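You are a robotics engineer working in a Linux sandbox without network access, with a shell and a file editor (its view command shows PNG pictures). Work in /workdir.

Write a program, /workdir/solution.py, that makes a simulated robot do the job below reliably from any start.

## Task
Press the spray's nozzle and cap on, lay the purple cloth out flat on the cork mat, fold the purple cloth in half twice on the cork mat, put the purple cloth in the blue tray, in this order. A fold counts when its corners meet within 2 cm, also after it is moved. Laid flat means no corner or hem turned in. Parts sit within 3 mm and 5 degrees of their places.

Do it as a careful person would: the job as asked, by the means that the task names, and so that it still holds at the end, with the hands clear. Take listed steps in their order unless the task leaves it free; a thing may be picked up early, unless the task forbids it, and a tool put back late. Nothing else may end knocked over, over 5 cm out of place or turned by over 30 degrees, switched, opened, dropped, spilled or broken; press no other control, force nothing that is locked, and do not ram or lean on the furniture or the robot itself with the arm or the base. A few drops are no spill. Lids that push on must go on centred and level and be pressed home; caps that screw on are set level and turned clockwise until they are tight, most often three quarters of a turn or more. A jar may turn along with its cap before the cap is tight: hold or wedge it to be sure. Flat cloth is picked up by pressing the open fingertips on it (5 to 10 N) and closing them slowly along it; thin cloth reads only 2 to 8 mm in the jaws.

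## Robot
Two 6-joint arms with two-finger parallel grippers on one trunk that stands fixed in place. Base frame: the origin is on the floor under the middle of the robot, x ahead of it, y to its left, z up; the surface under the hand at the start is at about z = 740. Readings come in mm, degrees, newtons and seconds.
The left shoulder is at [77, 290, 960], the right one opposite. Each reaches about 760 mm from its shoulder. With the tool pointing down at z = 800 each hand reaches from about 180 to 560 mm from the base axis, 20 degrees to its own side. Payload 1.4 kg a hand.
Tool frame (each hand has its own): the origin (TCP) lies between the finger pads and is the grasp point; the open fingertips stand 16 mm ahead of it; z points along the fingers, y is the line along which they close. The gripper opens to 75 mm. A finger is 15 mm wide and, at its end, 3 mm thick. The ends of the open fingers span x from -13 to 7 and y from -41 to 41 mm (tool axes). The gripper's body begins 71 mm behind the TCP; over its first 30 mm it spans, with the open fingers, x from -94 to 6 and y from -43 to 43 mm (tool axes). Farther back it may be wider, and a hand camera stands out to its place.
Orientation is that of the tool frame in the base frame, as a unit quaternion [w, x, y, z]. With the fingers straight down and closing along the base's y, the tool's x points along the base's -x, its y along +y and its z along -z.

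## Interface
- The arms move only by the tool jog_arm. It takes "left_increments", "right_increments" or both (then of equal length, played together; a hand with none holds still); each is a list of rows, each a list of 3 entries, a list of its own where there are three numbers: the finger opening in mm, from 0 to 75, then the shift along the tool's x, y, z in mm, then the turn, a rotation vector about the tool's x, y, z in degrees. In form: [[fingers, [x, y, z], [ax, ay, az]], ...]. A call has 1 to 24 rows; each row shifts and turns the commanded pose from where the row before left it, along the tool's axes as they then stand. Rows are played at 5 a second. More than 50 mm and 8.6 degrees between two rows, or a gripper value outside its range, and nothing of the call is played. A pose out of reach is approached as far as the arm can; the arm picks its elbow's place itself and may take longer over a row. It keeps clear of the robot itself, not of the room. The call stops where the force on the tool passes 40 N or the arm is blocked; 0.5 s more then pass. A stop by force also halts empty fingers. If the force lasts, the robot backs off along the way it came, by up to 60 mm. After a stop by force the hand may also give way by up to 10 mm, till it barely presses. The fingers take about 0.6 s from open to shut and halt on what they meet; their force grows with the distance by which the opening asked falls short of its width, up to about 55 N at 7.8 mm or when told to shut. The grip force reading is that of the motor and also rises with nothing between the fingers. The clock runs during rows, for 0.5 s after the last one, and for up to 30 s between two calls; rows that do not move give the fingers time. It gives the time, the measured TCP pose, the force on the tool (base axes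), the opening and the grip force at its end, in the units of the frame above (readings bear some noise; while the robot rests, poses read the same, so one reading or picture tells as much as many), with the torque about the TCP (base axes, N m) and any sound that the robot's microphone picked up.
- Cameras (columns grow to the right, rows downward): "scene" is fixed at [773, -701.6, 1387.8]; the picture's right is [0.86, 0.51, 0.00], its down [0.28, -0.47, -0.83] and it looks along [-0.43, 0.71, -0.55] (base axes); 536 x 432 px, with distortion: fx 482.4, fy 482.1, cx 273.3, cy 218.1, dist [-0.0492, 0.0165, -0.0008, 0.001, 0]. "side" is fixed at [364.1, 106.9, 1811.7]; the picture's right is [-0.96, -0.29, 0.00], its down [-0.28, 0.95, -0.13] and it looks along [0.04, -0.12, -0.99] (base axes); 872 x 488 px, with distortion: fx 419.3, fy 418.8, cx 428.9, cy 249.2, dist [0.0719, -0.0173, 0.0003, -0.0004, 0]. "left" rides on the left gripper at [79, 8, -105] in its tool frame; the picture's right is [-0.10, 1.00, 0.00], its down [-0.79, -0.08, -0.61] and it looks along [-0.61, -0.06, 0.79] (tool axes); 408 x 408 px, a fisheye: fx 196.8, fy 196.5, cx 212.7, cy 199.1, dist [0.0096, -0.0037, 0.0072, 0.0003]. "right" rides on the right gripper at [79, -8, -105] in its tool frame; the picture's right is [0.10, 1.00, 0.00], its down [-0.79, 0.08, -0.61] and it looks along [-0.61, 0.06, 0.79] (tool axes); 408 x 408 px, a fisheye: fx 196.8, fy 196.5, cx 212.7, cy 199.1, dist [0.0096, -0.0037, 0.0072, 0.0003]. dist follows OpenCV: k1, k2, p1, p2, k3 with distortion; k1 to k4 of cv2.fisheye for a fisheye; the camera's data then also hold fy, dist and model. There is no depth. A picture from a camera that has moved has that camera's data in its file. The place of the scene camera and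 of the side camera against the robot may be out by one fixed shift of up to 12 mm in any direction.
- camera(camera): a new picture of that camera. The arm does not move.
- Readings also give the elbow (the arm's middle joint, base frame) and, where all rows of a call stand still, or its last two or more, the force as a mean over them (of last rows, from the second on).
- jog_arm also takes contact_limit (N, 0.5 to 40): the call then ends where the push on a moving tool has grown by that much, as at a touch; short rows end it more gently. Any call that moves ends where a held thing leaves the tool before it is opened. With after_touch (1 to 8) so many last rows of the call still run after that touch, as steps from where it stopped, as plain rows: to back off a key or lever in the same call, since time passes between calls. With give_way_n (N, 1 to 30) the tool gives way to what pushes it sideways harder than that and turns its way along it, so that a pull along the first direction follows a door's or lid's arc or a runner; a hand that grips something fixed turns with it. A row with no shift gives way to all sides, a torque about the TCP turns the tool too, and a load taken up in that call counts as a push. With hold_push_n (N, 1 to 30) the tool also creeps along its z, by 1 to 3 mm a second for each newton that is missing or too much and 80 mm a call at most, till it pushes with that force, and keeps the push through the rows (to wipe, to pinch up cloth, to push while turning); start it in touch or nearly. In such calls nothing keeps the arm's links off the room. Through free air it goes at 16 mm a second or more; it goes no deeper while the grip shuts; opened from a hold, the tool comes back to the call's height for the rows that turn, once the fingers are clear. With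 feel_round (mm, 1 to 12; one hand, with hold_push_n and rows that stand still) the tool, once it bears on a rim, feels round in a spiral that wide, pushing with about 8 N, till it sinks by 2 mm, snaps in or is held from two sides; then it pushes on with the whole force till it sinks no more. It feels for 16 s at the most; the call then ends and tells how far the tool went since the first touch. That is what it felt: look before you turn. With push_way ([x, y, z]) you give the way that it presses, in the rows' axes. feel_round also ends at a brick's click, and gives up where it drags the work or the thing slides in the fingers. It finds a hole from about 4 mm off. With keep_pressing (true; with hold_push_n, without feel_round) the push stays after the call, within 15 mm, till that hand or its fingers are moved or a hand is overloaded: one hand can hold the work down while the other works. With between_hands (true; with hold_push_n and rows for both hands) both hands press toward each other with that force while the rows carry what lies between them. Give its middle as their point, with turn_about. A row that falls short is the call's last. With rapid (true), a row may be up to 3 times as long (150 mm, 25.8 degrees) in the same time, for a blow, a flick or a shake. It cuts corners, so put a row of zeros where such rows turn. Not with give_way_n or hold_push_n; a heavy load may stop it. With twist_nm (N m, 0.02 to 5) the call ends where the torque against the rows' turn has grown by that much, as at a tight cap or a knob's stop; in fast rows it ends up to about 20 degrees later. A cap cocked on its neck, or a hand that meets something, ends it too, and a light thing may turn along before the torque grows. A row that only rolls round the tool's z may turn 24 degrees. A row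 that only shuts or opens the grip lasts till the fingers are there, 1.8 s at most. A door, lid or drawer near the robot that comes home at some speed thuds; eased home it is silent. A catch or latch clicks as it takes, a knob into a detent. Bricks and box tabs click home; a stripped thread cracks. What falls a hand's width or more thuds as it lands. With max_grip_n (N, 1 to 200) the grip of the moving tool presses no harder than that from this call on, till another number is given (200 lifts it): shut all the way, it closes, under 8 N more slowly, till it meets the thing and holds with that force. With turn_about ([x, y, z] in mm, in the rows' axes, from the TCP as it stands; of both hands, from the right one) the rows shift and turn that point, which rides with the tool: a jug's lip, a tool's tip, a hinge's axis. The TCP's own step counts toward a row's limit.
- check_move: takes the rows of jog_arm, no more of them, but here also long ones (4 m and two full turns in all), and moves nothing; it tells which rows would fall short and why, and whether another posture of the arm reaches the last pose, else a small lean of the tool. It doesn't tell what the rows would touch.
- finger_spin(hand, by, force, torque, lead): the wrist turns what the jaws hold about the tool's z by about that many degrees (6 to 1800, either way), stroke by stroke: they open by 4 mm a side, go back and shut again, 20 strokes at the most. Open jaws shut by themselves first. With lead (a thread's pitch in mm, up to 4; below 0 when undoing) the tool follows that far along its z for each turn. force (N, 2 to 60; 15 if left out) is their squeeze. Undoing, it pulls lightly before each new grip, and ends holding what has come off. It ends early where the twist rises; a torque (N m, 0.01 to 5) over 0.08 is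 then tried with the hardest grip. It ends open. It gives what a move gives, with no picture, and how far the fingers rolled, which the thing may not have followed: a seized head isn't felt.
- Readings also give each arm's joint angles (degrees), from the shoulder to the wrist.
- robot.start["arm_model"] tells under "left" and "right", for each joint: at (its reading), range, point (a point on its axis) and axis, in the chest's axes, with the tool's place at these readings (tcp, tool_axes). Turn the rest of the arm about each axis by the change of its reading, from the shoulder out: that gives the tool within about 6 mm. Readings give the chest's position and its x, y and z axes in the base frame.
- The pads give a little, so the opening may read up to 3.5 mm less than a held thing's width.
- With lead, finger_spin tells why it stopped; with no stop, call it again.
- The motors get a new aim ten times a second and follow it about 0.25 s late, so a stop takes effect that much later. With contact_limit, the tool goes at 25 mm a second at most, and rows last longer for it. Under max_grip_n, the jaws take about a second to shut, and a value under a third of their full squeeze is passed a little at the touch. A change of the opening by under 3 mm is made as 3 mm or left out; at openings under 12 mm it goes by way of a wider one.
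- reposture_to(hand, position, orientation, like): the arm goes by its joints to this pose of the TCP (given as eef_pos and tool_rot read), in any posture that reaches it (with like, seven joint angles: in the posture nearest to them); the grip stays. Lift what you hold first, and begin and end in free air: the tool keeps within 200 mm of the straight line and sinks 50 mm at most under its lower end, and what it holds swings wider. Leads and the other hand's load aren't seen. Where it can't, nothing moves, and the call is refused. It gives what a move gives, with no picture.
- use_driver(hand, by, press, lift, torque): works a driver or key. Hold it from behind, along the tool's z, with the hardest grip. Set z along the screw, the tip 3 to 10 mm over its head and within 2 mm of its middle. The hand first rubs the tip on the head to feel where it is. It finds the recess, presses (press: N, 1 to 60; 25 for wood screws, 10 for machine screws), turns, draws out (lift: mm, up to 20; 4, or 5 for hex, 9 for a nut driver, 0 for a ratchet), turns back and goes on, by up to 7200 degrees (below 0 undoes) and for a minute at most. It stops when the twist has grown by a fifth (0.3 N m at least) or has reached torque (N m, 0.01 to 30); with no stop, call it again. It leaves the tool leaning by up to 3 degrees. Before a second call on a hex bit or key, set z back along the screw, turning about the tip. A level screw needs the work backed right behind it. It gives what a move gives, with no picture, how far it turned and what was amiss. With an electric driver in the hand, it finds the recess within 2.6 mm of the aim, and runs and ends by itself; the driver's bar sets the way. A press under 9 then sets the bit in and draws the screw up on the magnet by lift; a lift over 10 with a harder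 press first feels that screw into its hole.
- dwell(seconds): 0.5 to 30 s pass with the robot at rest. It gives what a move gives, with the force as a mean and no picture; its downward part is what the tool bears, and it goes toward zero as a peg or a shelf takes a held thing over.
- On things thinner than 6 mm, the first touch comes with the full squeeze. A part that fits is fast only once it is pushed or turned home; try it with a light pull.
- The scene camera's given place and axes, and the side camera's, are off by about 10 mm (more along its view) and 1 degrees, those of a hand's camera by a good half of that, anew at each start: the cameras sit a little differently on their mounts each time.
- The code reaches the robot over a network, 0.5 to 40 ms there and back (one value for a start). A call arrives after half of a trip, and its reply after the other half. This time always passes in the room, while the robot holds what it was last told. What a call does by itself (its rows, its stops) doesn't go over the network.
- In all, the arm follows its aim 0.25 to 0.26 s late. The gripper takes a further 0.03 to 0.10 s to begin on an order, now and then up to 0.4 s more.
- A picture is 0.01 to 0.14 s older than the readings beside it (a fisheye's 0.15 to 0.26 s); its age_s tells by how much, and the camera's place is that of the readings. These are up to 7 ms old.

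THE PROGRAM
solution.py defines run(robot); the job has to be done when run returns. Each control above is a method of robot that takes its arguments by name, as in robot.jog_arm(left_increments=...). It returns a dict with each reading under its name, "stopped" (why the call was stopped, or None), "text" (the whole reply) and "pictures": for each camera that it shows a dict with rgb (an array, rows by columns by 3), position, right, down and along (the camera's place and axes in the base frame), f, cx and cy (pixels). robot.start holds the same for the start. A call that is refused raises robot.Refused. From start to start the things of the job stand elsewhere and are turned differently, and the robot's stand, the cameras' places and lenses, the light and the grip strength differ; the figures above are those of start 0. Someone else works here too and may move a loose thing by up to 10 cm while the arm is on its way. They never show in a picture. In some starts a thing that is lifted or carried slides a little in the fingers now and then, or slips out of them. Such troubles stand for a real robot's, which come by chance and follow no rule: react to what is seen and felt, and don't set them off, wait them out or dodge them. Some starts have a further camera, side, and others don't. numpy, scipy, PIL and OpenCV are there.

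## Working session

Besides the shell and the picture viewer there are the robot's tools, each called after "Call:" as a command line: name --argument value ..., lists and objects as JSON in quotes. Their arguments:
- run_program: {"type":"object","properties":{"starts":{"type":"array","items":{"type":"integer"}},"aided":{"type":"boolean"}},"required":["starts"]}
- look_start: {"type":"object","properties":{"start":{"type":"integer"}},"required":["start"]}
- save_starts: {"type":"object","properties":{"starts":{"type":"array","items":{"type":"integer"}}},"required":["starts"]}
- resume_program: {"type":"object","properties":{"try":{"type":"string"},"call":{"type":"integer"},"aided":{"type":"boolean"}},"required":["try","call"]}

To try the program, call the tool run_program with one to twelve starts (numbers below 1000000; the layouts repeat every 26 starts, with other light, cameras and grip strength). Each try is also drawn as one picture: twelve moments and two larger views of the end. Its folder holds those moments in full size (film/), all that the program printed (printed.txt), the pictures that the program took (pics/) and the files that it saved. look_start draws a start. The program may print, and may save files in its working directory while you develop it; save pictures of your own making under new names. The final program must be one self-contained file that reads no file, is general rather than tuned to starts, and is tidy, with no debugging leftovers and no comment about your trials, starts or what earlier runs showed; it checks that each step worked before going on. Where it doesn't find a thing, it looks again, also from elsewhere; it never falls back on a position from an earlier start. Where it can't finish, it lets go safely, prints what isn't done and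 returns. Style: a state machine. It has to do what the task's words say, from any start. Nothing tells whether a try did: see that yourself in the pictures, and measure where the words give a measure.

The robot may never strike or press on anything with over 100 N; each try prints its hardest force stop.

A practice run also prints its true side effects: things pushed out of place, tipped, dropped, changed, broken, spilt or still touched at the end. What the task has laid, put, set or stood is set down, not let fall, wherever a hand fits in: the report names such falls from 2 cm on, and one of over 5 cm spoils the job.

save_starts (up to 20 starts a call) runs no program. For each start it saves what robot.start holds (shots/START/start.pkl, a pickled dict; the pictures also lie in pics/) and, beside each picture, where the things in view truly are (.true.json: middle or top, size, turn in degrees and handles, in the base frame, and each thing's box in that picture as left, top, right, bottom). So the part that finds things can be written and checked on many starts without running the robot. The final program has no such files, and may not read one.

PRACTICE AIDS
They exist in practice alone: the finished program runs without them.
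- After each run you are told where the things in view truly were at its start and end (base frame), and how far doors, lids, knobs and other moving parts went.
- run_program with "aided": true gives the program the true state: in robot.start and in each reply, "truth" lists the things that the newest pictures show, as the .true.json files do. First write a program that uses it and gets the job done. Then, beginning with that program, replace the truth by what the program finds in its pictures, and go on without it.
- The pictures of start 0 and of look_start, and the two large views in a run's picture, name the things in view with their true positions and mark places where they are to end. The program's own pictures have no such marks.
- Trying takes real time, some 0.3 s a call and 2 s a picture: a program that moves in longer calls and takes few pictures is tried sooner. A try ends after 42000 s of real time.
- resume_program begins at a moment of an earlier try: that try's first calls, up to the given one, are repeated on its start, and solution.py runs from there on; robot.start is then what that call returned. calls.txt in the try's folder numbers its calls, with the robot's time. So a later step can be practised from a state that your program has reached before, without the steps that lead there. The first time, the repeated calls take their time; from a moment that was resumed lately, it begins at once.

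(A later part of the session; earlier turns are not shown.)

```bash
cd /workdir && cat src/job.py src/main.py
```

```text
# ---------------------------------------------------------------- the job

class Job:
    """The state machine. Each state does one step, checks it and returns the next state."""

    # Places over the mat's middle (x, y outward, z) and postures (yaw, tilt, lean) from which a hand sees the mat.
    SIGHTS = [(-80, 250, 250, -20, 0, 0), (-20, 150, 200, -60, 15, 0), (40, 130, 185, 20, 25, 10), (-60, 110, 130, -90, -15, 10),
              (-60, 120, 230, 40, -10, -15), (60, 200, 220, -30, 35, 0), (-110, 170, 185, -30, 10, -20)]
    # Places (x, y from the mat's middle) and postures (yaw, tilt) from which the right hand sees the spray's parts.
    LOOKOUTS = [(-150, -230, -15, 0), (-40, -330, 35, 20), (0, -150, -45, 20), (60, -200, -10, 35), (-100, -100, 0, 10),
                (-100, -380, 60, -5), (-140, -140, -70, -15)]

    def __init__(self, robot):
        self.rig = Rig(robot)
        self.left, self.right = self.rig.arms
        self.loose = [Nozzle, Cap]
        self.bottle = self.part = self.seen = self.hold = self.goal = None
        self.held_last, self.areas = [], []
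        self.visits, self.recheck = {}, self.locate_tray

    def count(self, name, most):
        """Count one more go at something, and give up if there have been too many."""
        self.visits[name] = self.visits.get(name, 0) + 1
        if self.visits[name] > most:
            raise GiveUp(f"{name} did not work in {most} goes")
        return self.visits[name]

    def calibrate(self):
        """Find the mat, and fit both arms' models and the fixed cameras to it."""
        rig = self.rig
        self.count("finding the mat", 3)
        rig.mat = Mat.find([View(rig.picture(name)) for name in rig.fixed])
        if rig.mat is None:
            raise Failed("the mat is not to be seen")
        middle = vec(np.clip(rig.mat.centre[0], 420.0, 470.0), *rig.mat.centre[1:])
        glide(rig, {arm: home(arm) for arm in rig.arms}, {arm: [OPEN] for arm in rig.arms})
        for arm in rig.arms:
            side = arm.kin.sign
            for x, y, z, yaw, tilt, lean in self.SIGHTS:
                pose = middle + vec(x, side * y, z), tool_axes(side * yaw, tilt, side * lean)
                if arm.margin(*pose) > 2.0:
                    glide(rig, {arm: pose})
                    arm.look()
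            glide(rig, {arm: home(arm)})
            if len(arm.model.poses) < 4:
                raise Failed(f"the {arm.side} hand's camera does not show the mat")
        return self.find_parts

    def find_parts(self):
        """Look over the bench for the bottle and the loose parts."""
        rig, arm, kind = self.rig, self.right, self.loose[0]
        go = self.count(f"putting the {kind.name} on", 9)
        views = [rig.look("scene")]
        views = views if rig.fixed["scene"] is not None else []
        wanted = [Bottle] + [kind for kind in self.loose[::-1] if not isinstance(arm.held, kind)]
        rig.posts = {}
        for x, y, yaw, tilt in self.LOOKOUTS:
            pose = vec(max(min(rig.mat.centre[0], 500.0) + x, 290.0), rig.mat.centre[1] + y, 985.0), tool_axes(yaw, tilt)
            if strain(arm, *pose) < 1000.0:
                glide(rig, {arm: pose}, None if arm.held else {arm: [OPEN]})
                views.append(arm.look())
            if len(views) > 3:
                found = {}
                for each in wanted:
                    found[each] = each.find(views, rig.mat, [part for part in found.values() if part])
                if all(found.values()):
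                    break
        st('found', 'bottle', 'nozzle', 'cap')
        rig.posts = {part.name: part.post for part in found.values() if part}
        if found[Bottle] is None:
            raise Failed("the bottle is not to be seen standing on the bench")
        self.bottle, self.part = found[Bottle], found.get(kind)
        self.bottle.orient(views)
        return self.push_part if arm.held else self.inspect_part if self.part else self.check_part

    def inspect_part(self):
        """See from close by how the part rests."""
        arm, part, views = self.right, self.part, []
        out = outward(arm, part.centre)
        for turn in (-35.0, 35.0, None, 90.0, -90.0):
            turn = wrap(2.0 * (heading(self.part.axis) - out)) / 2.0 if turn is None else turn
            views.append(peek(arm, part.centre, out + turn))
            if len(views) > 1:
                self.part = type(part).rested(views, self.rig.mat, part.centre, (3.5, 1.5, 0.5, 0.2))
                log('   inspect', self.part.centre, self.part.axis, [round(self.part.agreement(view), 2) for view in views])
                st('seen', part.name)
                if max(self.part.agreement(view) for view in views[-2:]) < 0.6:
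                    raise Failed(f"the {part.name} is not where it was seen")
                if self.part.orient(views):
                    self.rig.posts[part.name] = self.part.post
                    return self.take_part if self.part.axis[2] < -0.7 else self.turn_part
        raise Failed(f"the {part.name}'s open end is not to be seen")

    def turn_part(self):
        self.count(f"standing the {self.part.name} up", 8)
        self.part = turn_over(self.right, self.part)
        return self.inspect_part

    def take_part(self):
        """Pick the standing part up with a tilt of the hand that also suits the push."""
        arm, part = self.right, self.part
        picks = grasp_poses(arm, part, FINE)[1] + 0.1 * np.abs(wrap(FINE_YAWS - outward(arm, part.centre)))
        puts = pressing_costs(arm, self.bottle, part.seat + part.hold, FINE)
        costs = picks + puts.reshape(-1, 72).min(1).repeat(72) + np.abs(FINE_TILTS - 10.0)
        log('   take', yt(FINE[costs.argmin()]), costs.min(), picks[costs.argmin()])
        awkward = costs.min() > puts.min() + 100.0 or FINE_TILTS[costs.argmin()] > max(FINE_TILTS[puts.argmin()], 10.0) + 6.0
        if awkward and norm(part.centre - free_spot(self.rig, part)) > 80.0:
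            self.count(f"fetching the {part.name}", 4)
            grasp(arm, part, FINE[(picks + np.abs(FINE_TILTS - 10.0)).argmin()])
            self.part = type(part)(put_aside(arm) + UP * part.height)
            return self.inspect_part
        grasp(arm, part, FINE[costs.argmin()])
        return self.push_part

    def push_part(self):
        if not push_on(self.right, self.bottle):
            put_aside(self.right)
            raise Failed("the part did not go on the bottle")
        let_go(self.right)
        return self.check_part

    def check_part(self):
        """Measure how high the part sits on the bottle."""
        arm, bottle, kind = self.right, self.bottle, self.loose[0]
        views = [peek(arm, bottle.foot + UP * 80.0, outward(arm, bottle.centre) + turn) for turn in (55.0, -55.0)]
        bottle.fit(views, (3.0, 1.0, 0.3, 0.1))
        self.rig.posts["bottle"] = bottle.post
        seat = bottle.foot + UP * (kind.seat + kind.length / 2)
        part = kind(seat + UP * 8.0, -UP).fit(views, (3.5, 1.0, 0.3, 0.1), [UP])
        proud = part.centre[2] - seat[2]
        log('RESULT', kind.name, part.centre - seat, [round(each.agreement(view), 2) for view in views for each in (part, bottle)])
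        st('end', kind.name, 'bottle')
        if max(part.agreement(view) for view in views) < 0.45:
            raise Failed(f"the {kind.name} is not on the bottle")
        if proud > 1.8 and self.count(f"pressing the {kind.name} home", 99) <= 3:
            press_home(arm, bottle, kind)
            return self.check_part
        if proud > 3.0:
            raise GiveUp(f"the {kind.name} sits {proud:.0f} mm too high")
        self.loose.pop(0)
        return self.find_parts if self.loose else self.locate_tray

    def locate_tray(self):
        self.count("finding the tray", 4)
        self.rig.tray = find_tray(self.rig)
        return self.look_at_cloth

    def on_mat(self, points):
        return (np.abs(self.rig.mat.local(points)) < MAT_HALF + 2.0).all()

    def look_at_cloth(self):
        """Tell from the cloth's outline whether it lies flat on the mat, or else how to open it further."""
        self.count("laying the cloth flat", 70)
        self.recheck = self.look_at_cloth
        seen = self.seen = survey(self.rig)
        quad = Quad(seen)
        show(seen, quad, 'look')
        leeway = min(sum(area > 0.9 for area in self.areas), 3)
        straight = quad.sides.min() > SIDE - 18.0 - leeway and max(quad.gaps.max(), quad.wobble) < 13.0 + leeway
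        if straight and seen.area > 0.935 - 0.005 * leeway and self.on_mat(quad.corners):
            self.held_last, self.areas = [], []
            return self.fold_first
        self.areas.append(seen.area)
        stuck = len(self.areas) > 4 and max(self.areas[-4:]) < min(max(self.areas[:-4]) + 0.03, 0.88)
        away = np.abs(self.rig.mat.local(seen.centre)).max() > 170.0
        return self.fetch_cloth if stuck or away else self.spread_cloth

    def fetch_cloth(self):
        """Bring the cloth to the mat with one hand, which also shakes its folds out."""
        self.held_last, self.areas = [], []
        fetch(self.rig, self.seen, sorted(self.seen.corners, key=lambda corner: norm(corner.point - self.rig.mat.centre) + corner.angle))
        return self.look_at_cloth

    def spread_cloth(self):
        """Spread the cloth from two corners. While it stays doubled, pinch farther in, which takes the upper layer alone."""
        doubled = len(self.areas) > 1 and self.areas[-1] < min(self.areas[-2] + 0.05, 0.72)
        draw('spread', self.seen.area > 0.72)
        return self.spread_from(self.seen.corners, 46.0 if doubled else PAR['depth'])

    def spread_from(self, corners, depth):
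        grips = choose_grips(self.rig, self.seen, corners, self.held_last, depth)
        if grips is None:
            return self.fetch_cloth
        unlike, tips, postures = grips
        mark(tips, unlike)
        self.held_last = spread(self.rig, self.seen, tips, postures, PAR['open'])
        return self.look_at_cloth

    def fold_first(self):
        """Fold the near edge onto the far one, and leave the strip at the near side of the mat."""
        rig, quad = self.rig, Quad(self.seen)
        self.count("folding the cloth", 14)
        before(); draw('fold1')
        bottom = Hold(quad, along(-90.0), along(180.0), PAR['pre'])
        if PAR['pre']:
            take(rig, self.seen, {self.left: bottom})
            put_back(rig, self.left, bottom)
        holds = {arm: Hold(quad, along(0.0), along(-90.0 * arm.kin.sign), PAR['depth1']) for arm in rig.arms}
        take(rig, self.seen, holds)
        goals = {arm: Hold(quad, along(180.0), hold.side, hold.depth) for arm, hold in holds.items()}
        fold_away(rig, holds, goals, max(quad.corners[:, 0].max() - max(rig.mat.centre[0] - 30.0, PAR['far']), 0.0))
        return self.check_first

    def check_first(self):
        """Where one half juts out beyond the other, the outline is wider or longer than half the cloth."""
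        self.recheck = self.check_first
        self.seen = survey(self.rig)
        quad = Quad(self.seen)
        show(self.seen, quad, 'fold1')
        short, long = np.sort(quad.sides).reshape(2, 2)
        if not (self.on_mat(quad.corners) and 135.0 < short[0] and short[1] < PAR['short'] and SIDE - 14.0 < long[0] and long[1] < SIDE + PAR['long']):
            return self.start_over("the first fold's corners do not meet", self.open_strip)
        return self.take_end

    def open_strip(self):
        """Spread the once folded cloth from the corners of its upper half."""
        draw('spread', False)
        return self.spread_from([corner for corner in self.seen.corners if corner.point[0] > self.seen.centre[0]], 36.0)

    def open_square(self):
        """Shake the twice folded cloth out from the loose corner of its top layer."""
        loose = along(-45.0)
        fetch(self.rig, self.seen, sorted(self.seen.corners, key=lambda corner: -corner.point @ loose)[:2], 38.0)
        return self.look_at_cloth

    def take_end(self):
        """Take the strip's left end by its loose corners."""
        draw('fold2')
        self.hold, self.goal = (Hold(Quad(self.seen), along(way), along(180.0), PAR['depth2']) for way in (-90.0, 90.0))
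        self.goal.sight(self.seen.views)
        take_pair(self.rig, self.seen, self.hold)
        self.goal.depth = self.hold.depth
        return self.fold_second

    def fold_second(self):
        """Fold the strip's left end onto its right one."""
        fold_across(self.rig, self.hold, self.goal)
        return self.check_second

    def neat(self, quad):
        """Whether an outline is that of four layers with their corners together."""
        return 128.0 < quad.sides.min() and quad.sides.max() < PAR['quarter']

    def check_second(self):
        self.recheck = self.check_second
        self.seen = survey(self.rig)
        quad = Quad(self.seen)
        show(self.seen, quad, 'fold2')
        if not (self.on_mat(quad.corners) and self.neat(quad)):
            return self.start_over("the second fold's corners do not meet", self.open_square)
        return self.stow_cloth

    def stow_cloth(self):
        rig = self.rig
        self.count("putting the cloth in the tray", 10)
        rig.tray = find_tray(rig)
        offset = np.clip(750.0 - rig.tray.centre[0], 15.0, PAR['g3'])
        tow(rig, self.left, pinch_crease(rig, self.seen, self.left, offset), offset)
        return self.check_tray

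    def check_tray(self):
        """See that the cloth lies inside the tray and is still folded."""
        rig = self.rig
        self.recheck = self.check_tray
        views = list(over_tray(rig, [(30.0, 230.0, 25.0), (20.0, 370.0, -10.0)]))
        seen = outline_in(views, self.seen.plan, Tray.FLOOR + 3.0)
        if seen is None:
            return self.start_over("the cloth is not in the tray", self.look_at_cloth)
        self.seen = seen
        quad = Quad(seen)
        show(seen, quad, 'tray')
        if np.abs(rig.tray.local(seen.points)).max() > Tray.HALF + 4.0 or not self.neat(quad):
            return self.start_over("the cloth does not lie folded in the tray", self.open_square)
        return self.finish

    def start_over(self, reason, state):
        print(f"{reason}: laying it out again")
        self.held_last, self.areas, self.recheck = [], [], self.look_at_cloth
        return state

    def finish(self):
        glide(self.rig, {arm: home(arm) for arm in self.rig.arms})
        print("The nozzle and the cap are on, and the cloth lies in the tray, folded twice.")

    def recover(self):
        """Get the hands clear after a step that did not work, and start again from what is to be seen."""
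        rig = self.rig
        if rig.mat is None:
            return self.calibrate
        if not self.loose:
            self.put_cloth_down()
        for arm in rig.arms:
            if arm.held is None and arm.width < 30.0:
                arm.fingers(arm.width + 20.0, 3)
            if arm.point[2] < 940.0:
                arm.move(at_height(arm.point, min(arm.point[2] + 100.0, 950.0)), arm.axes, step=15.0)
        return self.find_parts if self.loose else self.recheck

    def put_cloth_down(self):
        """Lay down a cloth that is still held."""
        arms = holding(self.rig)
        if len(arms) == 2:
            self.rig.play({arm: path(arm.aimed, tip_pose(at_height(tip_of(arm.aimed), MAT_Z + 25.0), arm.aimed[1]), 20.0) for arm in arms})
            release(self.rig, arms)
        elif arms:
            other = self.left if arms[0] is self.right else self.right
            glide(self.rig, {other: home(other)}, {other: [OPEN]})
            drape(self.rig, arms[0])

    def stand_down(self, reason):
        """Let go of everything safely and tell what is left undone."""
        try:
            if self.right.held is not None:
                put_aside(self.right)
            self.recover()
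        except (Failed, self.rig.robot.Refused) as trouble:
            print(f"The hands could not be got clear: {trouble}")
        undone = [f"the {kind.name} is not on" for kind in self.loose] + ["the cloth does not lie folded twice in the tray"]
        print(f"Not done: {', '.join(undone)} ({reason}).")


def run(robot):
    job = Job(robot)
    state = job.calibrate
    try:
        while state is not None:
            try:
                state = state()
            except (Failed, robot.Refused) as trouble:
                print(f"{state.__name__}: {trouble}")
                job.count("recovering", 60)
                state = job.recover
    except GiveUp as reason:
        job.stand_down(reason)
```

```bash
cd /workdir && cat src/cloth.py src/fold.py
```

```text
# ---------------------------------------------------------------- handling the cloth

SHUT = 1.2


def outline_in(views, plan, z=MAT_Z + 2.0):
    """The outline of the largest patch of cloth that views show, or None."""
    round_brush = cv2.getStructuringElement(cv2.MORPH_ELLIPSE, (9, 9))
    patches = blobs(cv2.morphologyEx(cloth_map(views, plan, z).astype(np.uint8), cv2.MORPH_CLOSE, round_brush), 4000)
    return Outline(patches[0], plan, views) if patches else None


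def survey(rig, aside=0.0):
    """The cloth's outline, seen from above by both hands' cameras, which follow it if it lies off the mat's middle."""
    centre = rig.mat.centre
    plan = TopMap(centre - [260.0, 400.0, 0.0], centre + [340.0, 520.0, 0.0])
    for otherwise in (150.0, -70.0, 0.0):
        poses = {arm: (vec(min(centre[0] - 90.0, 410.0), centre[1] + arm.kin.sign * 150.0 + aside, 1010.0),
                       tool_axes(aside / 6.0 - arm.kin.sign * 25.0, 22.0)) for arm in rig.arms}
        glide(rig, poses, {arm: [OPEN] for arm in rig.arms})
        found = outline_in([arm.look() for arm in rig.arms], plan)
        better = otherwise if found is None else np.clip(found.centre[1] - centre[1], -70.0, 150.0)
        if found is not None and abs(better - aside) < 120.0:
            return found
        aside = better
    raise Failed("the cloth is not to be seen")


def pinch_postures(spots, weight, tilt=10.0):
    """Postures for the hands at spots, and their cost.

    A spot is a point for the fingertips, a direction that the jaws are to be near, and any further points to be reached."""
    costs = {arm: weight * np.abs(wrap(2.0 * (YAWS + 90.0 - heading(jaws)))) / 2.0 + 0.15 * np.abs(wrap(YAWS - outward(arm, tip)))
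             + 0.7 * np.abs(TILTS - tilt) + np.maximum(TILTS - 30.0, 0.0) + sum(strain(arm, *tip_pose(point, POSTURES)) for point in further)
             for arm, (tip, jaws, *further) in spots.items()}
    return best_postures({arm: spot[0] for arm, spot in spots.items()}, dict.fromkeys(spots, POSTURES), costs, (0.0, 70.0))


def hover(rig, seen, tips, postures):
    """Bring the hands over spots of the cloth and check that it still lies as it was seen. Returns the hands' views."""
    goals = {arm: tip_pose(tips[arm] + UP * 115.0, postures[arm]) if arm in tips else home(arm)
             for arm in rig.arms if arm not in holding(rig)}
    glide(rig, goals)
    rig.play({arm: path(arm.aimed, tip_pose(tips[arm] + UP * 70.0, postures[arm])) for arm in tips})
    views = {}
    for arm, tip in tips.items():
        view = views[arm] = arm.look()
        view.origin, view.axes = arm.model.camera(arm.q)
        near = (norm(seen.plan.xy - tip[:2]) < 70.0) & (ndimage.distance_transform_edt(seen.mask) > 8.0)
        missing = np.mean(seen.plan.of(view, bare(view.image), MAT_Z + 2.0)[near] > 0.5)
        log('   hover', arm.side, yt(postures[arm]), round(float(missing), 2))
        if missing > 0.15:
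            raise Failed("the cloth is not where it was seen")
    return views


def press(arm, poses, push, grips=None, **options):
    """Play poses while the fingertips are pressed down."""
    return arm.play(poses, grips, hold_push_n=push, push_way=(arm.axes.T @ -UP).tolist(), max_grip_n=200.0, **options)


def stroke(rig, shifts, openings, push):
    """Hand by hand, press the fingertips down and move the fingers from one opening to another while the hand shifts."""
    wait, rows = 9, 7
    for arm, shift in shifts.items():
        poses = [None] * wait + [(arm.aimed[0] + shift * k / rows, arm.aimed[1]) for k in range(1, rows + 1)] + [None]
        press(arm, poses, push, [openings[0]] * wait + list(np.linspace(*openings, rows + 1)[1:]))


def lower(rig, tips, postures, opening, height=12.0, rounds=1):
    """Bring the open fingertips to a height over spots, placed so that they land on them under a push."""
    goals = {arm: tip_pose(tips[arm] - 7.0 * at_height(postures[arm][:, 2], 0.0) + UP * height, postures[arm]) for arm in tips}
    rig.play({arm: path(arm.aimed, goals[arm], 15.0) + [None] for arm in tips}, dict.fromkeys(tips, [opening]))
    for _ in range(rounds):
        settle(rig, goals)


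def pinch(rig, tips, postures, opening, shifts=None):
    """Pinch the cloth up at spots. A hand that gets nothing tries once more, pressing harder."""
    lower(rig, tips, postures, opening)
    stroke(rig, shifts or dict.fromkeys(tips, np.zeros(3)), (opening, SHUT), 7.0)
    log('   pinch', [(arm.side[0], (tip_of(arm.pose) - tips[arm]).round(1).tolist(), arm.width, arm.force[2]) for arm in tips])
    for arm in set(tips) - set(holding(rig)):
        rise(rig, [arm], UP * 12.0)
        lower(rig, {arm: at_height(tip_of(arm.pose), MAT_Z)}, postures, opening)
        stroke(rig, {arm: np.zeros(3)}, (opening, SHUT), 10.0)
        log('   repinch', arm.side, arm.width)
    check_grip(rig, list(tips), opening)


def check_grip(rig, arms, opening):
    if set(holding(rig)) != set(arms):
        release(rig, arms, opening)
        raise Failed("the fingers did not get the cloth")


def settle(rig, goals):
    """Work off what the soft joints have left of a move."""
    fixes = {arm: (arm.aimed[0] + 0.85 * (point - arm.point), from_rotvec(0.7 * to_rotvec(axes @ arm.axes.T)) @ arm.aimed[1])
             for arm, (point, axes) in goals.items()}
    rig.play({arm: [fix, None] for arm, fix in fixes.items()})


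def rise(rig, arms, by=UP * 70.0):
    rig.play({arm: path(arm.pose, (arm.point + by, arm.axes), 12.0) for arm in arms})


def release(rig, arms, opening=40.0):
    rig.play(dict.fromkeys(arms, [None] * 4), dict.fromkeys(arms, np.linspace(SHUT, opening, 5)[1:]))
    rise(rig, arms)


def holding(rig):
    return [arm for arm in rig.arms if arm.grip == SHUT and arm.width > 0.4]


def waypoints(stages, step=60.0):
    """Points at most a step apart on the straight ways between stages, without the first."""
    points = []
    for a, b in zip(stages, stages[1:]):
        count = int(np.ceil(max(np.abs(b - a).max(), 1.0) / step))
        points += [a + (b - a) * k / count for k in range(1, count + 1)]
    return points


def carry(rig, ways, wishes, step=22.0):
    """Lead the cloth along ways, and check that it stays in the hands."""
    poses, cost = plan_carry({arm: arm.aimed for arm in ways}, ways, wishes, step)
    if cost > 1000.0:
        raise Failed("the hands cannot follow the way that the cloth has to go")
    stopped = rig.play(poses)
    if stopped or set(holding(rig)) != set(ways):
        raise Failed(f"the cloth was not carried all the way ({stopped or 'it left the fingers'})")


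def work_place(rig):
    """Where the flat cloth's middle is to lie: all on the mat, and as handy as may be."""
    return rig.mat.centre + np.clip(vec(450.0, -80.0, MAT_Z) - rig.mat.centre, [-16.0, -24.0, 0.0], 16.0)


def drape(rig, arm):
    """Let the cloth hang from one hand and draw it across the mat, so that its lowest corner trails."""
    tip, side = tip_of(arm.aimed), arm.kin.sign
    middle = vec(min(rig.mat.centre[0], 470.0), *rig.mat.centre[1:])
    way = waypoints([tip, at_height(tip, max(tip[2], MAT_Z + 120.0)), middle + vec(0.0, side * 290.0, 340.0),
                     middle + vec(0.0, side * -50.0, 40.0), middle + vec(0.0, side * -130.0, 16.0)])
    carry(rig, {arm: way}, {arm: [tool_axes(side * -45.0, 15.0)] * len(way)}, 26.0)
    release(rig, [arm])


def fetch(rig, seen, corners, depth=24.0):
    """Take the first of some corners that a hand reaches well, and drape the cloth from it."""
    options = []
    for rank, corner in enumerate(corners):
        tip = corner.point + unit(corner.inward + unit(seen.centre - corner.point)) * depth
        for arm in rig.arms:
            postures, cost = pinch_postures({arm: (tip, np.cross(UP, corner.inward))}, 0.3)
            options.append((cost + 40.0 * rank + 60.0 * (arm is rig.right), arm, tip, postures))
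    cost, arm, tip, postures = min(options, key=lambda option: option[0])
    if cost > 1000.0:
        raise Failed("the cloth is out of reach")
    hover(rig, seen, {arm: tip}, postures)
    pinch(rig, {arm: tip}, postures, 52.0)
    drape(rig, arm)


class Span:
    """Both hands holding the cloth. A stage is the middle between them, their line's turn from the y axis and their distance."""

    def __init__(self, rig):
        self.rig = rig
        self.first = self.stage()
        self.axes = {arm: rot(2, -self.first[3]) @ arm.axes for arm in rig.arms}

    def stage(self):
        left, right = (tip_of(arm.aimed) for arm in self.rig.arms)
        return np.r_[(left + right) / 2.0, wrap(heading(left - right) - 90.0), norm((left - right)[:2])]

    def go(self, stages, step=22.0, lean=0.0):
        """Go through stages, leaning the hands about their line by the end."""
        scale = vec(1.0, 1.0, 1.0, 3.0, 1.0)
        way = [stage / scale for stage in waypoints([stage * scale for stage in [self.stage()] + stages])]
        leans = np.linspace(0.0, lean, len(way) + 1)[1:]
        ways = {arm: [w[:3] + arm.kin.sign * w[4] / 2.0 * along(90.0 + w[3]) for w in way] for arm in self.axes}
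        wishes = {arm: [rot(2, w[3]) @ rot(1, -more) @ axes for w, more in zip(way, leans)] for arm, axes in self.axes.items()}
        carry(self.rig, ways, wishes, step)

    def tension(self):
        left, right = self.rig.arms
        return float((right.force - left.force) @ unit(left.point - right.point)) / 2.0

    def stretch(self, most):
        """Draw the hands apart till the cloth is taut. Returns their distance."""
        stage, slack = self.stage(), None
        for _ in range(20):
            if stage[4] > most:
                break
            step = 4.0 if slack is not None and self.tension() > slack + 1.0 else 8.0
            out = along(90.0 + stage[3]) * step / 2.0
            self.rig.play({arm: [(arm.aimed[0] + arm.kin.sign * out, arm.aimed[1]), None, None] for arm in self.axes}, exact=True)
            stage = self.stage()
            slack = min(self.tension(), 1.5) if slack is None else slack
            if self.tension() > slack + 2.5:
                break
        log('   tension', round(self.tension(), 1), round(norm(tip_of(self.rig.left.pose) - tip_of(self.rig.right.pose))), round(stage[4]))
        return stage[4] + PAR['ease']


def hem_cost(seen, first, second):
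    """How little the outline from one corner to another looks like a whole hem with clean corners."""
    chord = second.point - first.point
    stretch = seen.stretch(first.index, first.index + (second.index - first.index) % len(seen.points))
    bend = np.abs(np.cross(stretch - first.point, unit(chord))[:, 2]).max()
    length = 0.5 * max(SIDE - 6.0 - norm(chord), 0.0) + 1.5 * max(norm(chord) - SIDE - 6.0, 0.0)
    return length + 0.6 * bend + sum(0.3 * max(90.0 - c.angle, 0.0) + 0.6 * max(c.angle - 92.0, 0.0) for c in (first, second))


def grip_spot(corner, other, centre, depth):
    if PAR['jaws'] == 't':
        return corner.point + corner.inward * depth, np.cross(UP, corner.inward)
    hem = unit(other.point - corner.point)
    hem = max(corner.sides, key=lambda side: side @ hem)
    across = np.cross(UP, hem) * np.sign(np.cross(UP, hem) @ corner.inward)
    if PAR['jaws'] == 'y':
        return corner.point + hem * (depth + 1.0) + across * 11.0, hem
    return corner.point + corner.inward * (depth - 8.0), corner.inward


def choose_grips(rig, seen, corners, last, depth):
    """The two corners to spread the cloth from, other than those held last: spots and postures for the hands."""
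    pairs = [(hem_cost(seen, a, b) + 60.0 * all(any(norm((c.point - p)[:2]) < 65.0 for p in last) for c in (a, b)), a, b)
             for a in corners for b in corners if norm(a.point - b.point) > 150.0]
    options = []
    for unlike, *pair in sorted(pairs, key=lambda pair: pair[0])[:5]:
        for ends in (pair, pair[::-1]):
            turn = abs(wrap(heading(ends[0].point - ends[1].point) - 90.0))
            if turn < 115.0:
                spots = {arm: grip_spot(c, other, seen.centre, depth) for arm, c, other in zip(rig.arms, ends, ends[::-1])}
                postures, cost = pinch_postures(spots, PAR['jw'])
                options.append((unlike + 0.05 * (cost + turn) + 1000.0 * (cost > 1000.0), unlike,
                                {arm: spot[0] for arm, spot in spots.items()}, postures))
    cost, *best = min(options, key=lambda option: option[0], default=[1000.0])
    return best if cost < 1000.0 else None


def spread(rig, seen, tips, postures, opening=44.0):
    """Hang the cloth taut between both hands and lay it on the mat, the held edge leading. Returns where that edge ends."""
    def gathered(arm, axes, line):
        return 0.5 * opening * abs(axes[:, 1] @ line) * line

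    hover(rig, seen, tips, postures)
    line = unit(tips[rig.left] - tips[rig.right])
    pinch(rig, tips, postures, opening, {arm: -arm.kin.sign * gathered(arm, postures[arm], line) - UP for arm in tips})
    span, place = Span(rig), work_place(rig)
    first = span.first
    way = -np.sign((seen.centre - first[:3]) @ along(first[3]))
    end = place[0] + way * 112.0
    start = np.clip(end - way * 390.0, 240.0, 710.0)

    def stage(x, z):
        return vec(x, place[1], MAT_Z + z, 0.0, width)

    width = first[4]
    span.go([first + vec(0.0, 0.0, 110.0, 0.0, 0.0), stage(np.clip(first[0], 380.0, 500.0), 320.0)], 30.0)
    width = span.stretch(330.0)
    span.go([stage(start, 315.0)], 30.0)
    spy('hang')
    level = max(abs(end - start) - 275.0, 71.0)
    span.go([stage(start + way * 70.0, 240.0), stage(start + way * level, 240.0)] + [stage(end - way * back, z) for back, z in PAR['prof']])
    level_postures, cost = best_postures({arm: tip_of(arm.aimed) for arm in tips}, dict.fromkeys(tips, POSTURES),
                                         {arm: angle_between(POSTURES, span.axes[arm]) + angle_between(POSTURES, arm.axes) for arm in tips})
    log('   laid', way, first[3], first[4], width, [(yt(span.axes[a]), yt(level_postures[a])) for a in tips])
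    rig.play({arm: path(arm.aimed, tip_pose(tip_of(arm.aimed), level_postures[arm])) for arm in tips})
    spy('laid')
    shifts = {arm: arm.kin.sign * gathered(arm, arm.axes, along(90.0)) + way * gathered(arm, arm.axes, along(0.0)) for arm in tips}
    stroke(rig, shifts, (SHUT, opening), 4.0)
    ends = [tip_of(arm.pose) for arm in tips]
    rise(rig, rig.arms)
    return ends


# ---------------------------------------------------------------- folding and stowing
# For a fold, corners are taken by their edges, led over an arc and laid on the other corners.

class Hold:
    """A corner of the cloth, from which one edge runs along a way and the other to a side.

    To take it, one finger pins the cloth at some depth while the other rakes the edge that lies across the way toward it."""

    OUTSIDE, INSET = 10.0, 14.0

    def __init__(self, quad, way, side, depth):
        axis = np.abs(unit(quad.ways) @ way).argmax() % 2
        line = unit(quad.ways[axis] - quad.ways[axis + 2])
        self.way = line * np.sign(line @ way)
        self.side = np.cross(UP, self.way) * np.sign(np.cross(UP, self.way) @ side)
        self.corner, self.depth = quad.corners[(quad.corners @ (self.way + self.side)).argmin()], depth

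    @property
    def pin(self):
        return self.corner + self.way * self.depth + self.side * self.INSET

    def grid(self, onward, aside):
        """Points on the mat at distances from the corner; rows run along the way."""
        return at_height(self.corner, MAT_Z + 2.0) + onward[:, None, None] * self.way + aside[None, :, None] * self.side

    def sight(self, views, sideways=True):
        """Put the corner where views show it."""
        steps = np.arange(-70.0, 90.0)
        grid = self.grid(steps, steps)
        cloth, ground = (np.max([view.sample(kind(view.image), grid) for view in views], axis=0) for kind in (purple, bare))
        patches = blobs(ndimage.binary_opening((cloth > 0.5) & (ground < 0.5), iterations=2), 600)
        if not patches:
            raise Failed("the cloth's corner is not to be seen")
        cells = np.argwhere(patches[0])
        tip, edges = cells[cells.sum(1).argmin()], []
        for axis in (0, 1):
            lines = np.arange(tip[1 - axis] + 6, min(tip[1 - axis] + 30, len(steps)))
            edges.append(np.median(patches[0].argmax(axis)[lines]) if len(lines) else tip[axis])
        onward, aside = (tip + edges) / 2.0 + steps[0] - 0.5
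        self.corner = self.corner + onward * self.way + aside * self.side * sideways
        tag(views[-1], 'corner'); log('   corner', ints([onward, aside]), at_corner(self))


def rake_postures(holds):
    """Postures with level jaws that close along the holds' ways."""
    tilts = np.arange(-35.0, 56.0, 2.5)
    options = {arm: np.vstack([tool_axes(np.full_like(tilts, heading(hold.way) + turn), tilts) for turn in (-90.0, 90.0)])
               for arm, hold in holds.items()}
    costs = {arm: np.tile((tilts - 12.0) ** 2 / 40.0, 2) + 0.2 * np.abs(wrap(heading(-options[arm][..., 0]) - outward(arm, hold.pin)))
             for arm, hold in holds.items()}
    spots = {arm: hold.pin - hold.way * hold.depth * 0.7 for arm, hold in holds.items()}
    postures, cost = best_postures(spots, options, costs, (0.0, 60.0))
    if cost > 1000.0:
        raise Failed("the cloth's corners are out of reach")
    return spots, postures


def rake(rig, holds, postures, dip, push):
    """Press the fingertips down, the raking one a dip lower, and shut the jaws toward the pins.

    The hand leads against the finger's friction, and presses less as the jaws come together."""
    def pose(arm, opening, height, ahead=0.0, share=1.0):
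        way = holds[arm].way
        axes = from_rotvec(np.cross(way, UP) * np.degrees(share * dip / max(opening, 16.0))) @ postures[arm]
        return tip_pose(holds[arm].pin + way * (ahead - opening / 2.0) + UP * (height - dip / 2.0), axes)

    def command(arm, goal, force):
        give = arm.kin.deflection(arm.q, arm.LINK_GIVE + arm.MOTOR_GIVE) * -force
        (point, axes), (aim, aim_axes) = hovers[arm], arm.aimed
        return goal[0] + aim - point + give[:3], from_rotvec(give[3:]) @ aim_axes @ axes.T @ goal[1]

    first = max(hold.depth + hold.OUTSIDE for hold in holds.values())
    hovers = {arm: pose(arm, first, 14.0) for arm in holds}
    rig.play({arm: path(arm.aimed, hovers[arm], 15.0) + [None] for arm in holds}, dict.fromkeys(holds, [first]))
    for _ in range(2):
        settle(rig, hovers)
    rows = [(first, height, 0.0, 1.0, push * share) for height, share in zip([7.0] + [2.0] * 5, (0.0, 0.0, 0.5, 1.0, 1.0, 1.0))]
    for k, opening in enumerate(np.linspace(first, SHUT, 10)[1:]):
        share = np.interp(opening, (4.0, 16.0), (0.25, 1.0))
        rows.append((opening, 2.0, 2.0 * min(k + 1, 3) * share, share, push * share))
    rig.play({arm: [command(arm, pose(arm, *row[:4]), row[4]) for row in rows] + [None] * 3 for arm in holds},
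             dict.fromkeys(holds, [row[0] for row in rows]), exact=True, max_grip_n=200.0)
    log('   rake', [(arm.side[0], h.depth, yt(postures[arm]), ints(rot(2, -heading(h.way)) @ (tip_of(arm.pose) - h.pin)), arm.width, round(arm.force[2])) for arm, h in holds.items()])


def take(rig, seen, holds, layers=1):
    """Look at corners from close by, take them and lift them a little. A hand that gets nothing tries again, farther in."""
    empty = holds
    for views in (seen.views, [], []):
        spots, postures = rake_postures(empty)
        for arm, view in hover(rig, seen, spots, postures).items():
            holds[arm].sight(views + [view], bool(views))
        rake(rig, empty, postures, PAR['dips'][layers - 1], PAR['pushes'][layers - 1])
        rise(rig, list(empty), UP * 14.0)
        held('taken', holds)
        empty = {arm: hold for arm, hold in holds.items() if arm not in holding(rig)}
        if not empty:
            return
        for arm, hold in empty.items():
            arm.fingers(30.0, 3)
            hold.depth += 4.0
    raise Failed("the fingers did not get the cloth")


def let_fall(rig, ways, opening=24.0, sweep=22.0, sink=0.0):
    """Open the jaws forward along ways, the front finger sinking by so much at most, and draw them on, which lays the held edges over."""
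    def pose(arm, width, onward):
        (point, axes), way = arm.aimed, ways[arm]
        drop = abs(axes[2, 1]) * width
        return point + way * (onward + abs(axes[:, 1] @ way) * width / 2.0) + UP * (max(drop - sink, 0.0) - drop / 2.0), axes

    rows = [(width, 0.0) for width in np.linspace(SHUT, opening, 5)[1:]] + [(opening, sweep * k / 6.0) for k in range(7)]
    rig.play({arm: [pose(arm, *row) for row in rows] for arm in ways}, dict.fromkeys(ways, [row[0] for row in rows]))
    rise(rig, list(ways), UP * 50.0)


def put_back(rig, arm, hold):
    """Lay a corner down where it was taken."""
    rig.play({arm: path(arm.aimed, tip_pose(hold.pin + UP * 10.0, arm.aimed[1]), 12.0)})
    let_fall(rig, {arm: -hold.way}, 24.0, 0.0)
    lying('put', {arm: hold})


def take_pair(rig, seen, hold):
    """Take two corners that lie on each other with the right hand. The left hand's camera shows if the lower one stays behind."""
    arm = rig.right
    for _ in range(4):
        take(rig, seen, {arm: hold}, 2)
        rise(rig, [arm], UP * 32.0 + hold.way * 8.0)
        glide(rig, {rig.left: (hold.corner + vec(-60.0, 200.0, 190.0), tool_axes(-50.0, 15.0))})
        view, spots = rig.left.glimpse(), hold.grid(np.arange(14.0, 36.0), np.arange(6.0, 26.0))
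        cloth, ground = (np.mean(view.sample(kind(view.image), spots) > 0.5) for kind in (purple, bare))
        tag(view, 'under'); log('   under', round(float(cloth), 2), round(float(ground), 2)); held('lifted', {arm: hold})
        if arm in holding(rig) and ground >= cloth:
            return
        put_back(rig, arm, hold)
        hold.depth += 4.0
    raise Failed("the fingers did not get both layers")


def leaning(axes, way, degrees):
    """A posture leaned so that the hand's body leads along a way."""
    return from_rotvec(np.cross(UP, way) * degrees) @ axes


def fold_away(rig, holds, goals, pull):
    """Draw the cloth nearer by its held near corners, and lay these on the far ones."""
    def go(starts, ends, stages, step=16.0):
        """Stages are shares of the ways from starts to ends, heights and leans."""
        carry(rig, {arm: [starts[arm] + (ends[arm] - starts[arm]) * share + UP * height for share, height, _ in stages] for arm in holds},
              {arm: [leaning(postures[arm], -back, lean) for *_, lean in stages] for arm in holds}, step)

    def ends():
        return {arm: goal.pin - goal.way * PAR['overs'][0] for arm, goal in goals.items()}

    postures = {arm: tool_axes(heading(-arm.axes[:, 0]), 12.0) for arm in holds}
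    first = {arm: at_height(tip_of(arm.pose), MAT_Z) for arm in holds}
    back = -sum(hold.way for hold in holds.values()) / 2.0
    level = np.clip(min(point[0] for point in first.values()) - 235.0, 0.0, pull)
    starts, top = {arm: point + back * level for arm, point in first.items()}, max(22.0, np.sqrt((pull - level) * 330.0))
    go(first, starts, [(0.03, 22.0, 0.0), (0.35, 22.0, 0.0), (0.7, 22.0, 0.0), (1.0, 22.0, 0.0), (1.0, top, 0.0)], 14.0)
    for goal in goals.values():
        goal.corner = goal.corner + back * max(pull - 15.0, 0.0)
    held('pulled', holds); lying('far', goals, False)
    go(starts, ends(), [(0.04, max(35.0, top), 0.0), (0.2, max(70.0, top), 0.0), (0.42, max(115.0, top), 0.0), (0.6, 98.0, 0.0), (0.74, 70.0, 0.0)])
    for arm, goal in goals.items():
        goal.sight([arm.glimpse()])
    height, lean = PAR['hx'], PAR['lean1']
    go(starts, ends(), [(0.9, height + 22.0, lean), (1.0, height, lean)], 10.0)
    settle(rig, {arm: tip_pose(end + UP * height, arm.aimed[1]) for arm, end in ends().items()})
    lying('down', goals, False)
    let_fall(rig, {arm: -goal.way for arm, goal in goals.items()}, sink=6.0)
    lying('laid', goals)


def fold_across(rig, hold, goal):
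    """Lay the held end of the once folded cloth on its other end.

    The hand swings low and wide about the loose end of the new crease, so that the rest of the flap rolls over after it.
    A stage is the hand's bearing from there, its height, its distance against that at the start, and its turn, lean and added tilt."""
    arm = rig.right
    start, end = at_height(tip_of(arm.pose), MAT_Z), goal.pin - goal.way * PAR['overs'][1]
    first, middle = np.degrees(np.arcsin(-arm.axes[2, 0])), (start + end) / 2.0
    for stages in PAR['arc2']:
        points, postures = [], []
        for bearing, height, share, turn, lean, tilt in stages:
            level = np.sqrt(share ** 2 - (max(height - 14.0, 0.0) / norm(start - middle)) ** 2)
            points.append(middle + rot(2, bearing) @ (start - middle) * level + UP * height)
            postures.append(rot(2, turn) @ leaning(tool_axes(heading(hold.way) + 90.0, first + tilt), hold.way, lean))
        carry(rig, {arm: points}, {arm: postures}, 13.0)
        both('arc', arm, hold, goal, postures[-1])
    settle(rig, {arm: tip_pose(points[-1], arm.aimed[1])})
    lying('down', {arm: goal}, False)
    let_fall(rig, {arm: hold.way}, *PAR['fall2'])
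    lying('laid', {arm: goal})


def crease_postures(tips, way, tilt, further=()):
    """Postures for pinching at spots with the jaws closing exactly along a way."""
    postures, cost = pinch_postures({arm: (tip, way, *further) for arm, tip in tips.items()}, 3.0, tilt)
    if cost > 1000.0:
        raise Failed("the cloth's middle is out of reach")
    return {arm: rot(2, wrap(2.0 * (heading(way) - heading(axes[:, 1]))) / 2.0) @ axes for arm, axes in postures.items()}


def over_tray(rig, sights):
    """Views by the left hand's camera from places (x, y from the mat's middle) and yaws, one after the other."""
    for x, y, yaw in sights:
        pose = vec(min(rig.mat.centre[0], 500.0) + x, rig.mat.centre[1] + y, 1000.0), tool_axes(yaw, 35.0)
        glide(rig, {rig.left: pose, rig.right: home(rig.right)}, {rig.left: [OPEN]})
        yield rig.left.look()


def find_tray(rig):
    """Place the tray by the left hand's camera and the fixed ones, from as many places as it takes."""
    views = [view for view in map(rig.look, rig.fixed) if view.placed]
    for view in over_tray(rig, [(0.0, 260.0, 15.0), (-60.0, 300.0, 0.0), (20.0, 150.0, 40.0)]):
        views.append(view)
        tray = Tray.find([view], rig.mat) or Tray.find(views, rig.mat)
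        if tray is not None:
            return tray
    raise Failed("the tray is not to be seen")


def pinch_crease(rig, seen, arm, offset):
    """Take the twice folded cloth by its last crease, at an offset from the middle toward the loose end. Returns the way that it faces.

    One finger pins the cloth while the other rakes the crease toward it."""
    quad, inside, outside = Quad(seen), PAR['in3'], 12.0
    side = np.cross(quad.ways, UP)[:, 1].argmax()
    way, spot = unit(np.cross(quad.ways[side], UP)), quad.corners[side] + quad.ways[side] / 2.0 - offset * unit(quad.ways[side])
    tips = {arm: seen.points[norm(seen.points - spot).argmin()] - way * (inside - outside) / 2.0}
    postures = {arm: tool_axes(heading(way) - 90.0, 25.0)}
    if strain(arm, *tip_pose(tips[arm], postures[arm])) > 1000.0:
        postures = crease_postures(tips, way, 25.0)
    hover(rig, seen, tips, postures)
    lower(rig, tips, postures, inside + outside, 22.0, 2)
    stroke(rig, {arm: -way * (inside + outside) / 2.0}, (inside + outside, SHUT), 8.0)
    check_grip(rig, [arm], inside + outside)
    stack('rake', arm)
    return way


def tow(rig, arm, way, offset):
    """Draw the folded cloth, low and crease first, over the tray's rim, and lay it down inside.

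    Held off its middle, it trails at a slant. The hand sets out and arrives along that slant, so that the cloth ends square in the tray."""
    slant = rot(2, -np.degrees(np.arctan2(offset, 62.0)))
    lane, end = slant @ rig.tray.axes[:, 1], rig.tray.centre + rig.tray.axes @ vec(offset - 16.0, 62.0, 0.0)
    start, rim = tip_of(arm.aimed), end - lane * 165.0
    t = np.linspace(0.0, 1.0, 9)[1:, None]
    curve = (1 - t) ** 3 * start + 3 * t * (1 - t) ** 2 * (start + slant @ way * 30.0) + 3 * t ** 2 * (1 - t) * (rim - lane * 60.0) + t ** 3 * rim
    points = [at_height(point, MAT_Z + height) for point, height in zip(curve, PAR['h3'])]
    points += [end - lane * short + UP * height for short, height in PAR['prof3']]
    yaws = heading(np.vstack([slant @ way, np.diff([start] + points, axis=0)]) @ slant) - 90.0
    yaws = ndimage.gaussian_filter1d(yaws, 1.5, mode="nearest")[1:]
    wishes = [leaning(tool_axes(0.7 * yaw, np.clip((norm((point - arm.kin.base)[:2]) - 470.0) / 4.2, 25.0, 52.0)), way, PAR['lean3'])
              for point, yaw in zip(points, yaws)]
    for part in (slice(0, 4), slice(4, 8), slice(8, 10), slice(10, 12)):
        carry(rig, {arm: points[part]}, {arm: wishes[part]}, 14.0)
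        stack('tow', arm)
    let_fall(rig, {arm: rig.tray.axes[:, 1]}, *PAR['fall3'])
    stack('free', arm)
```

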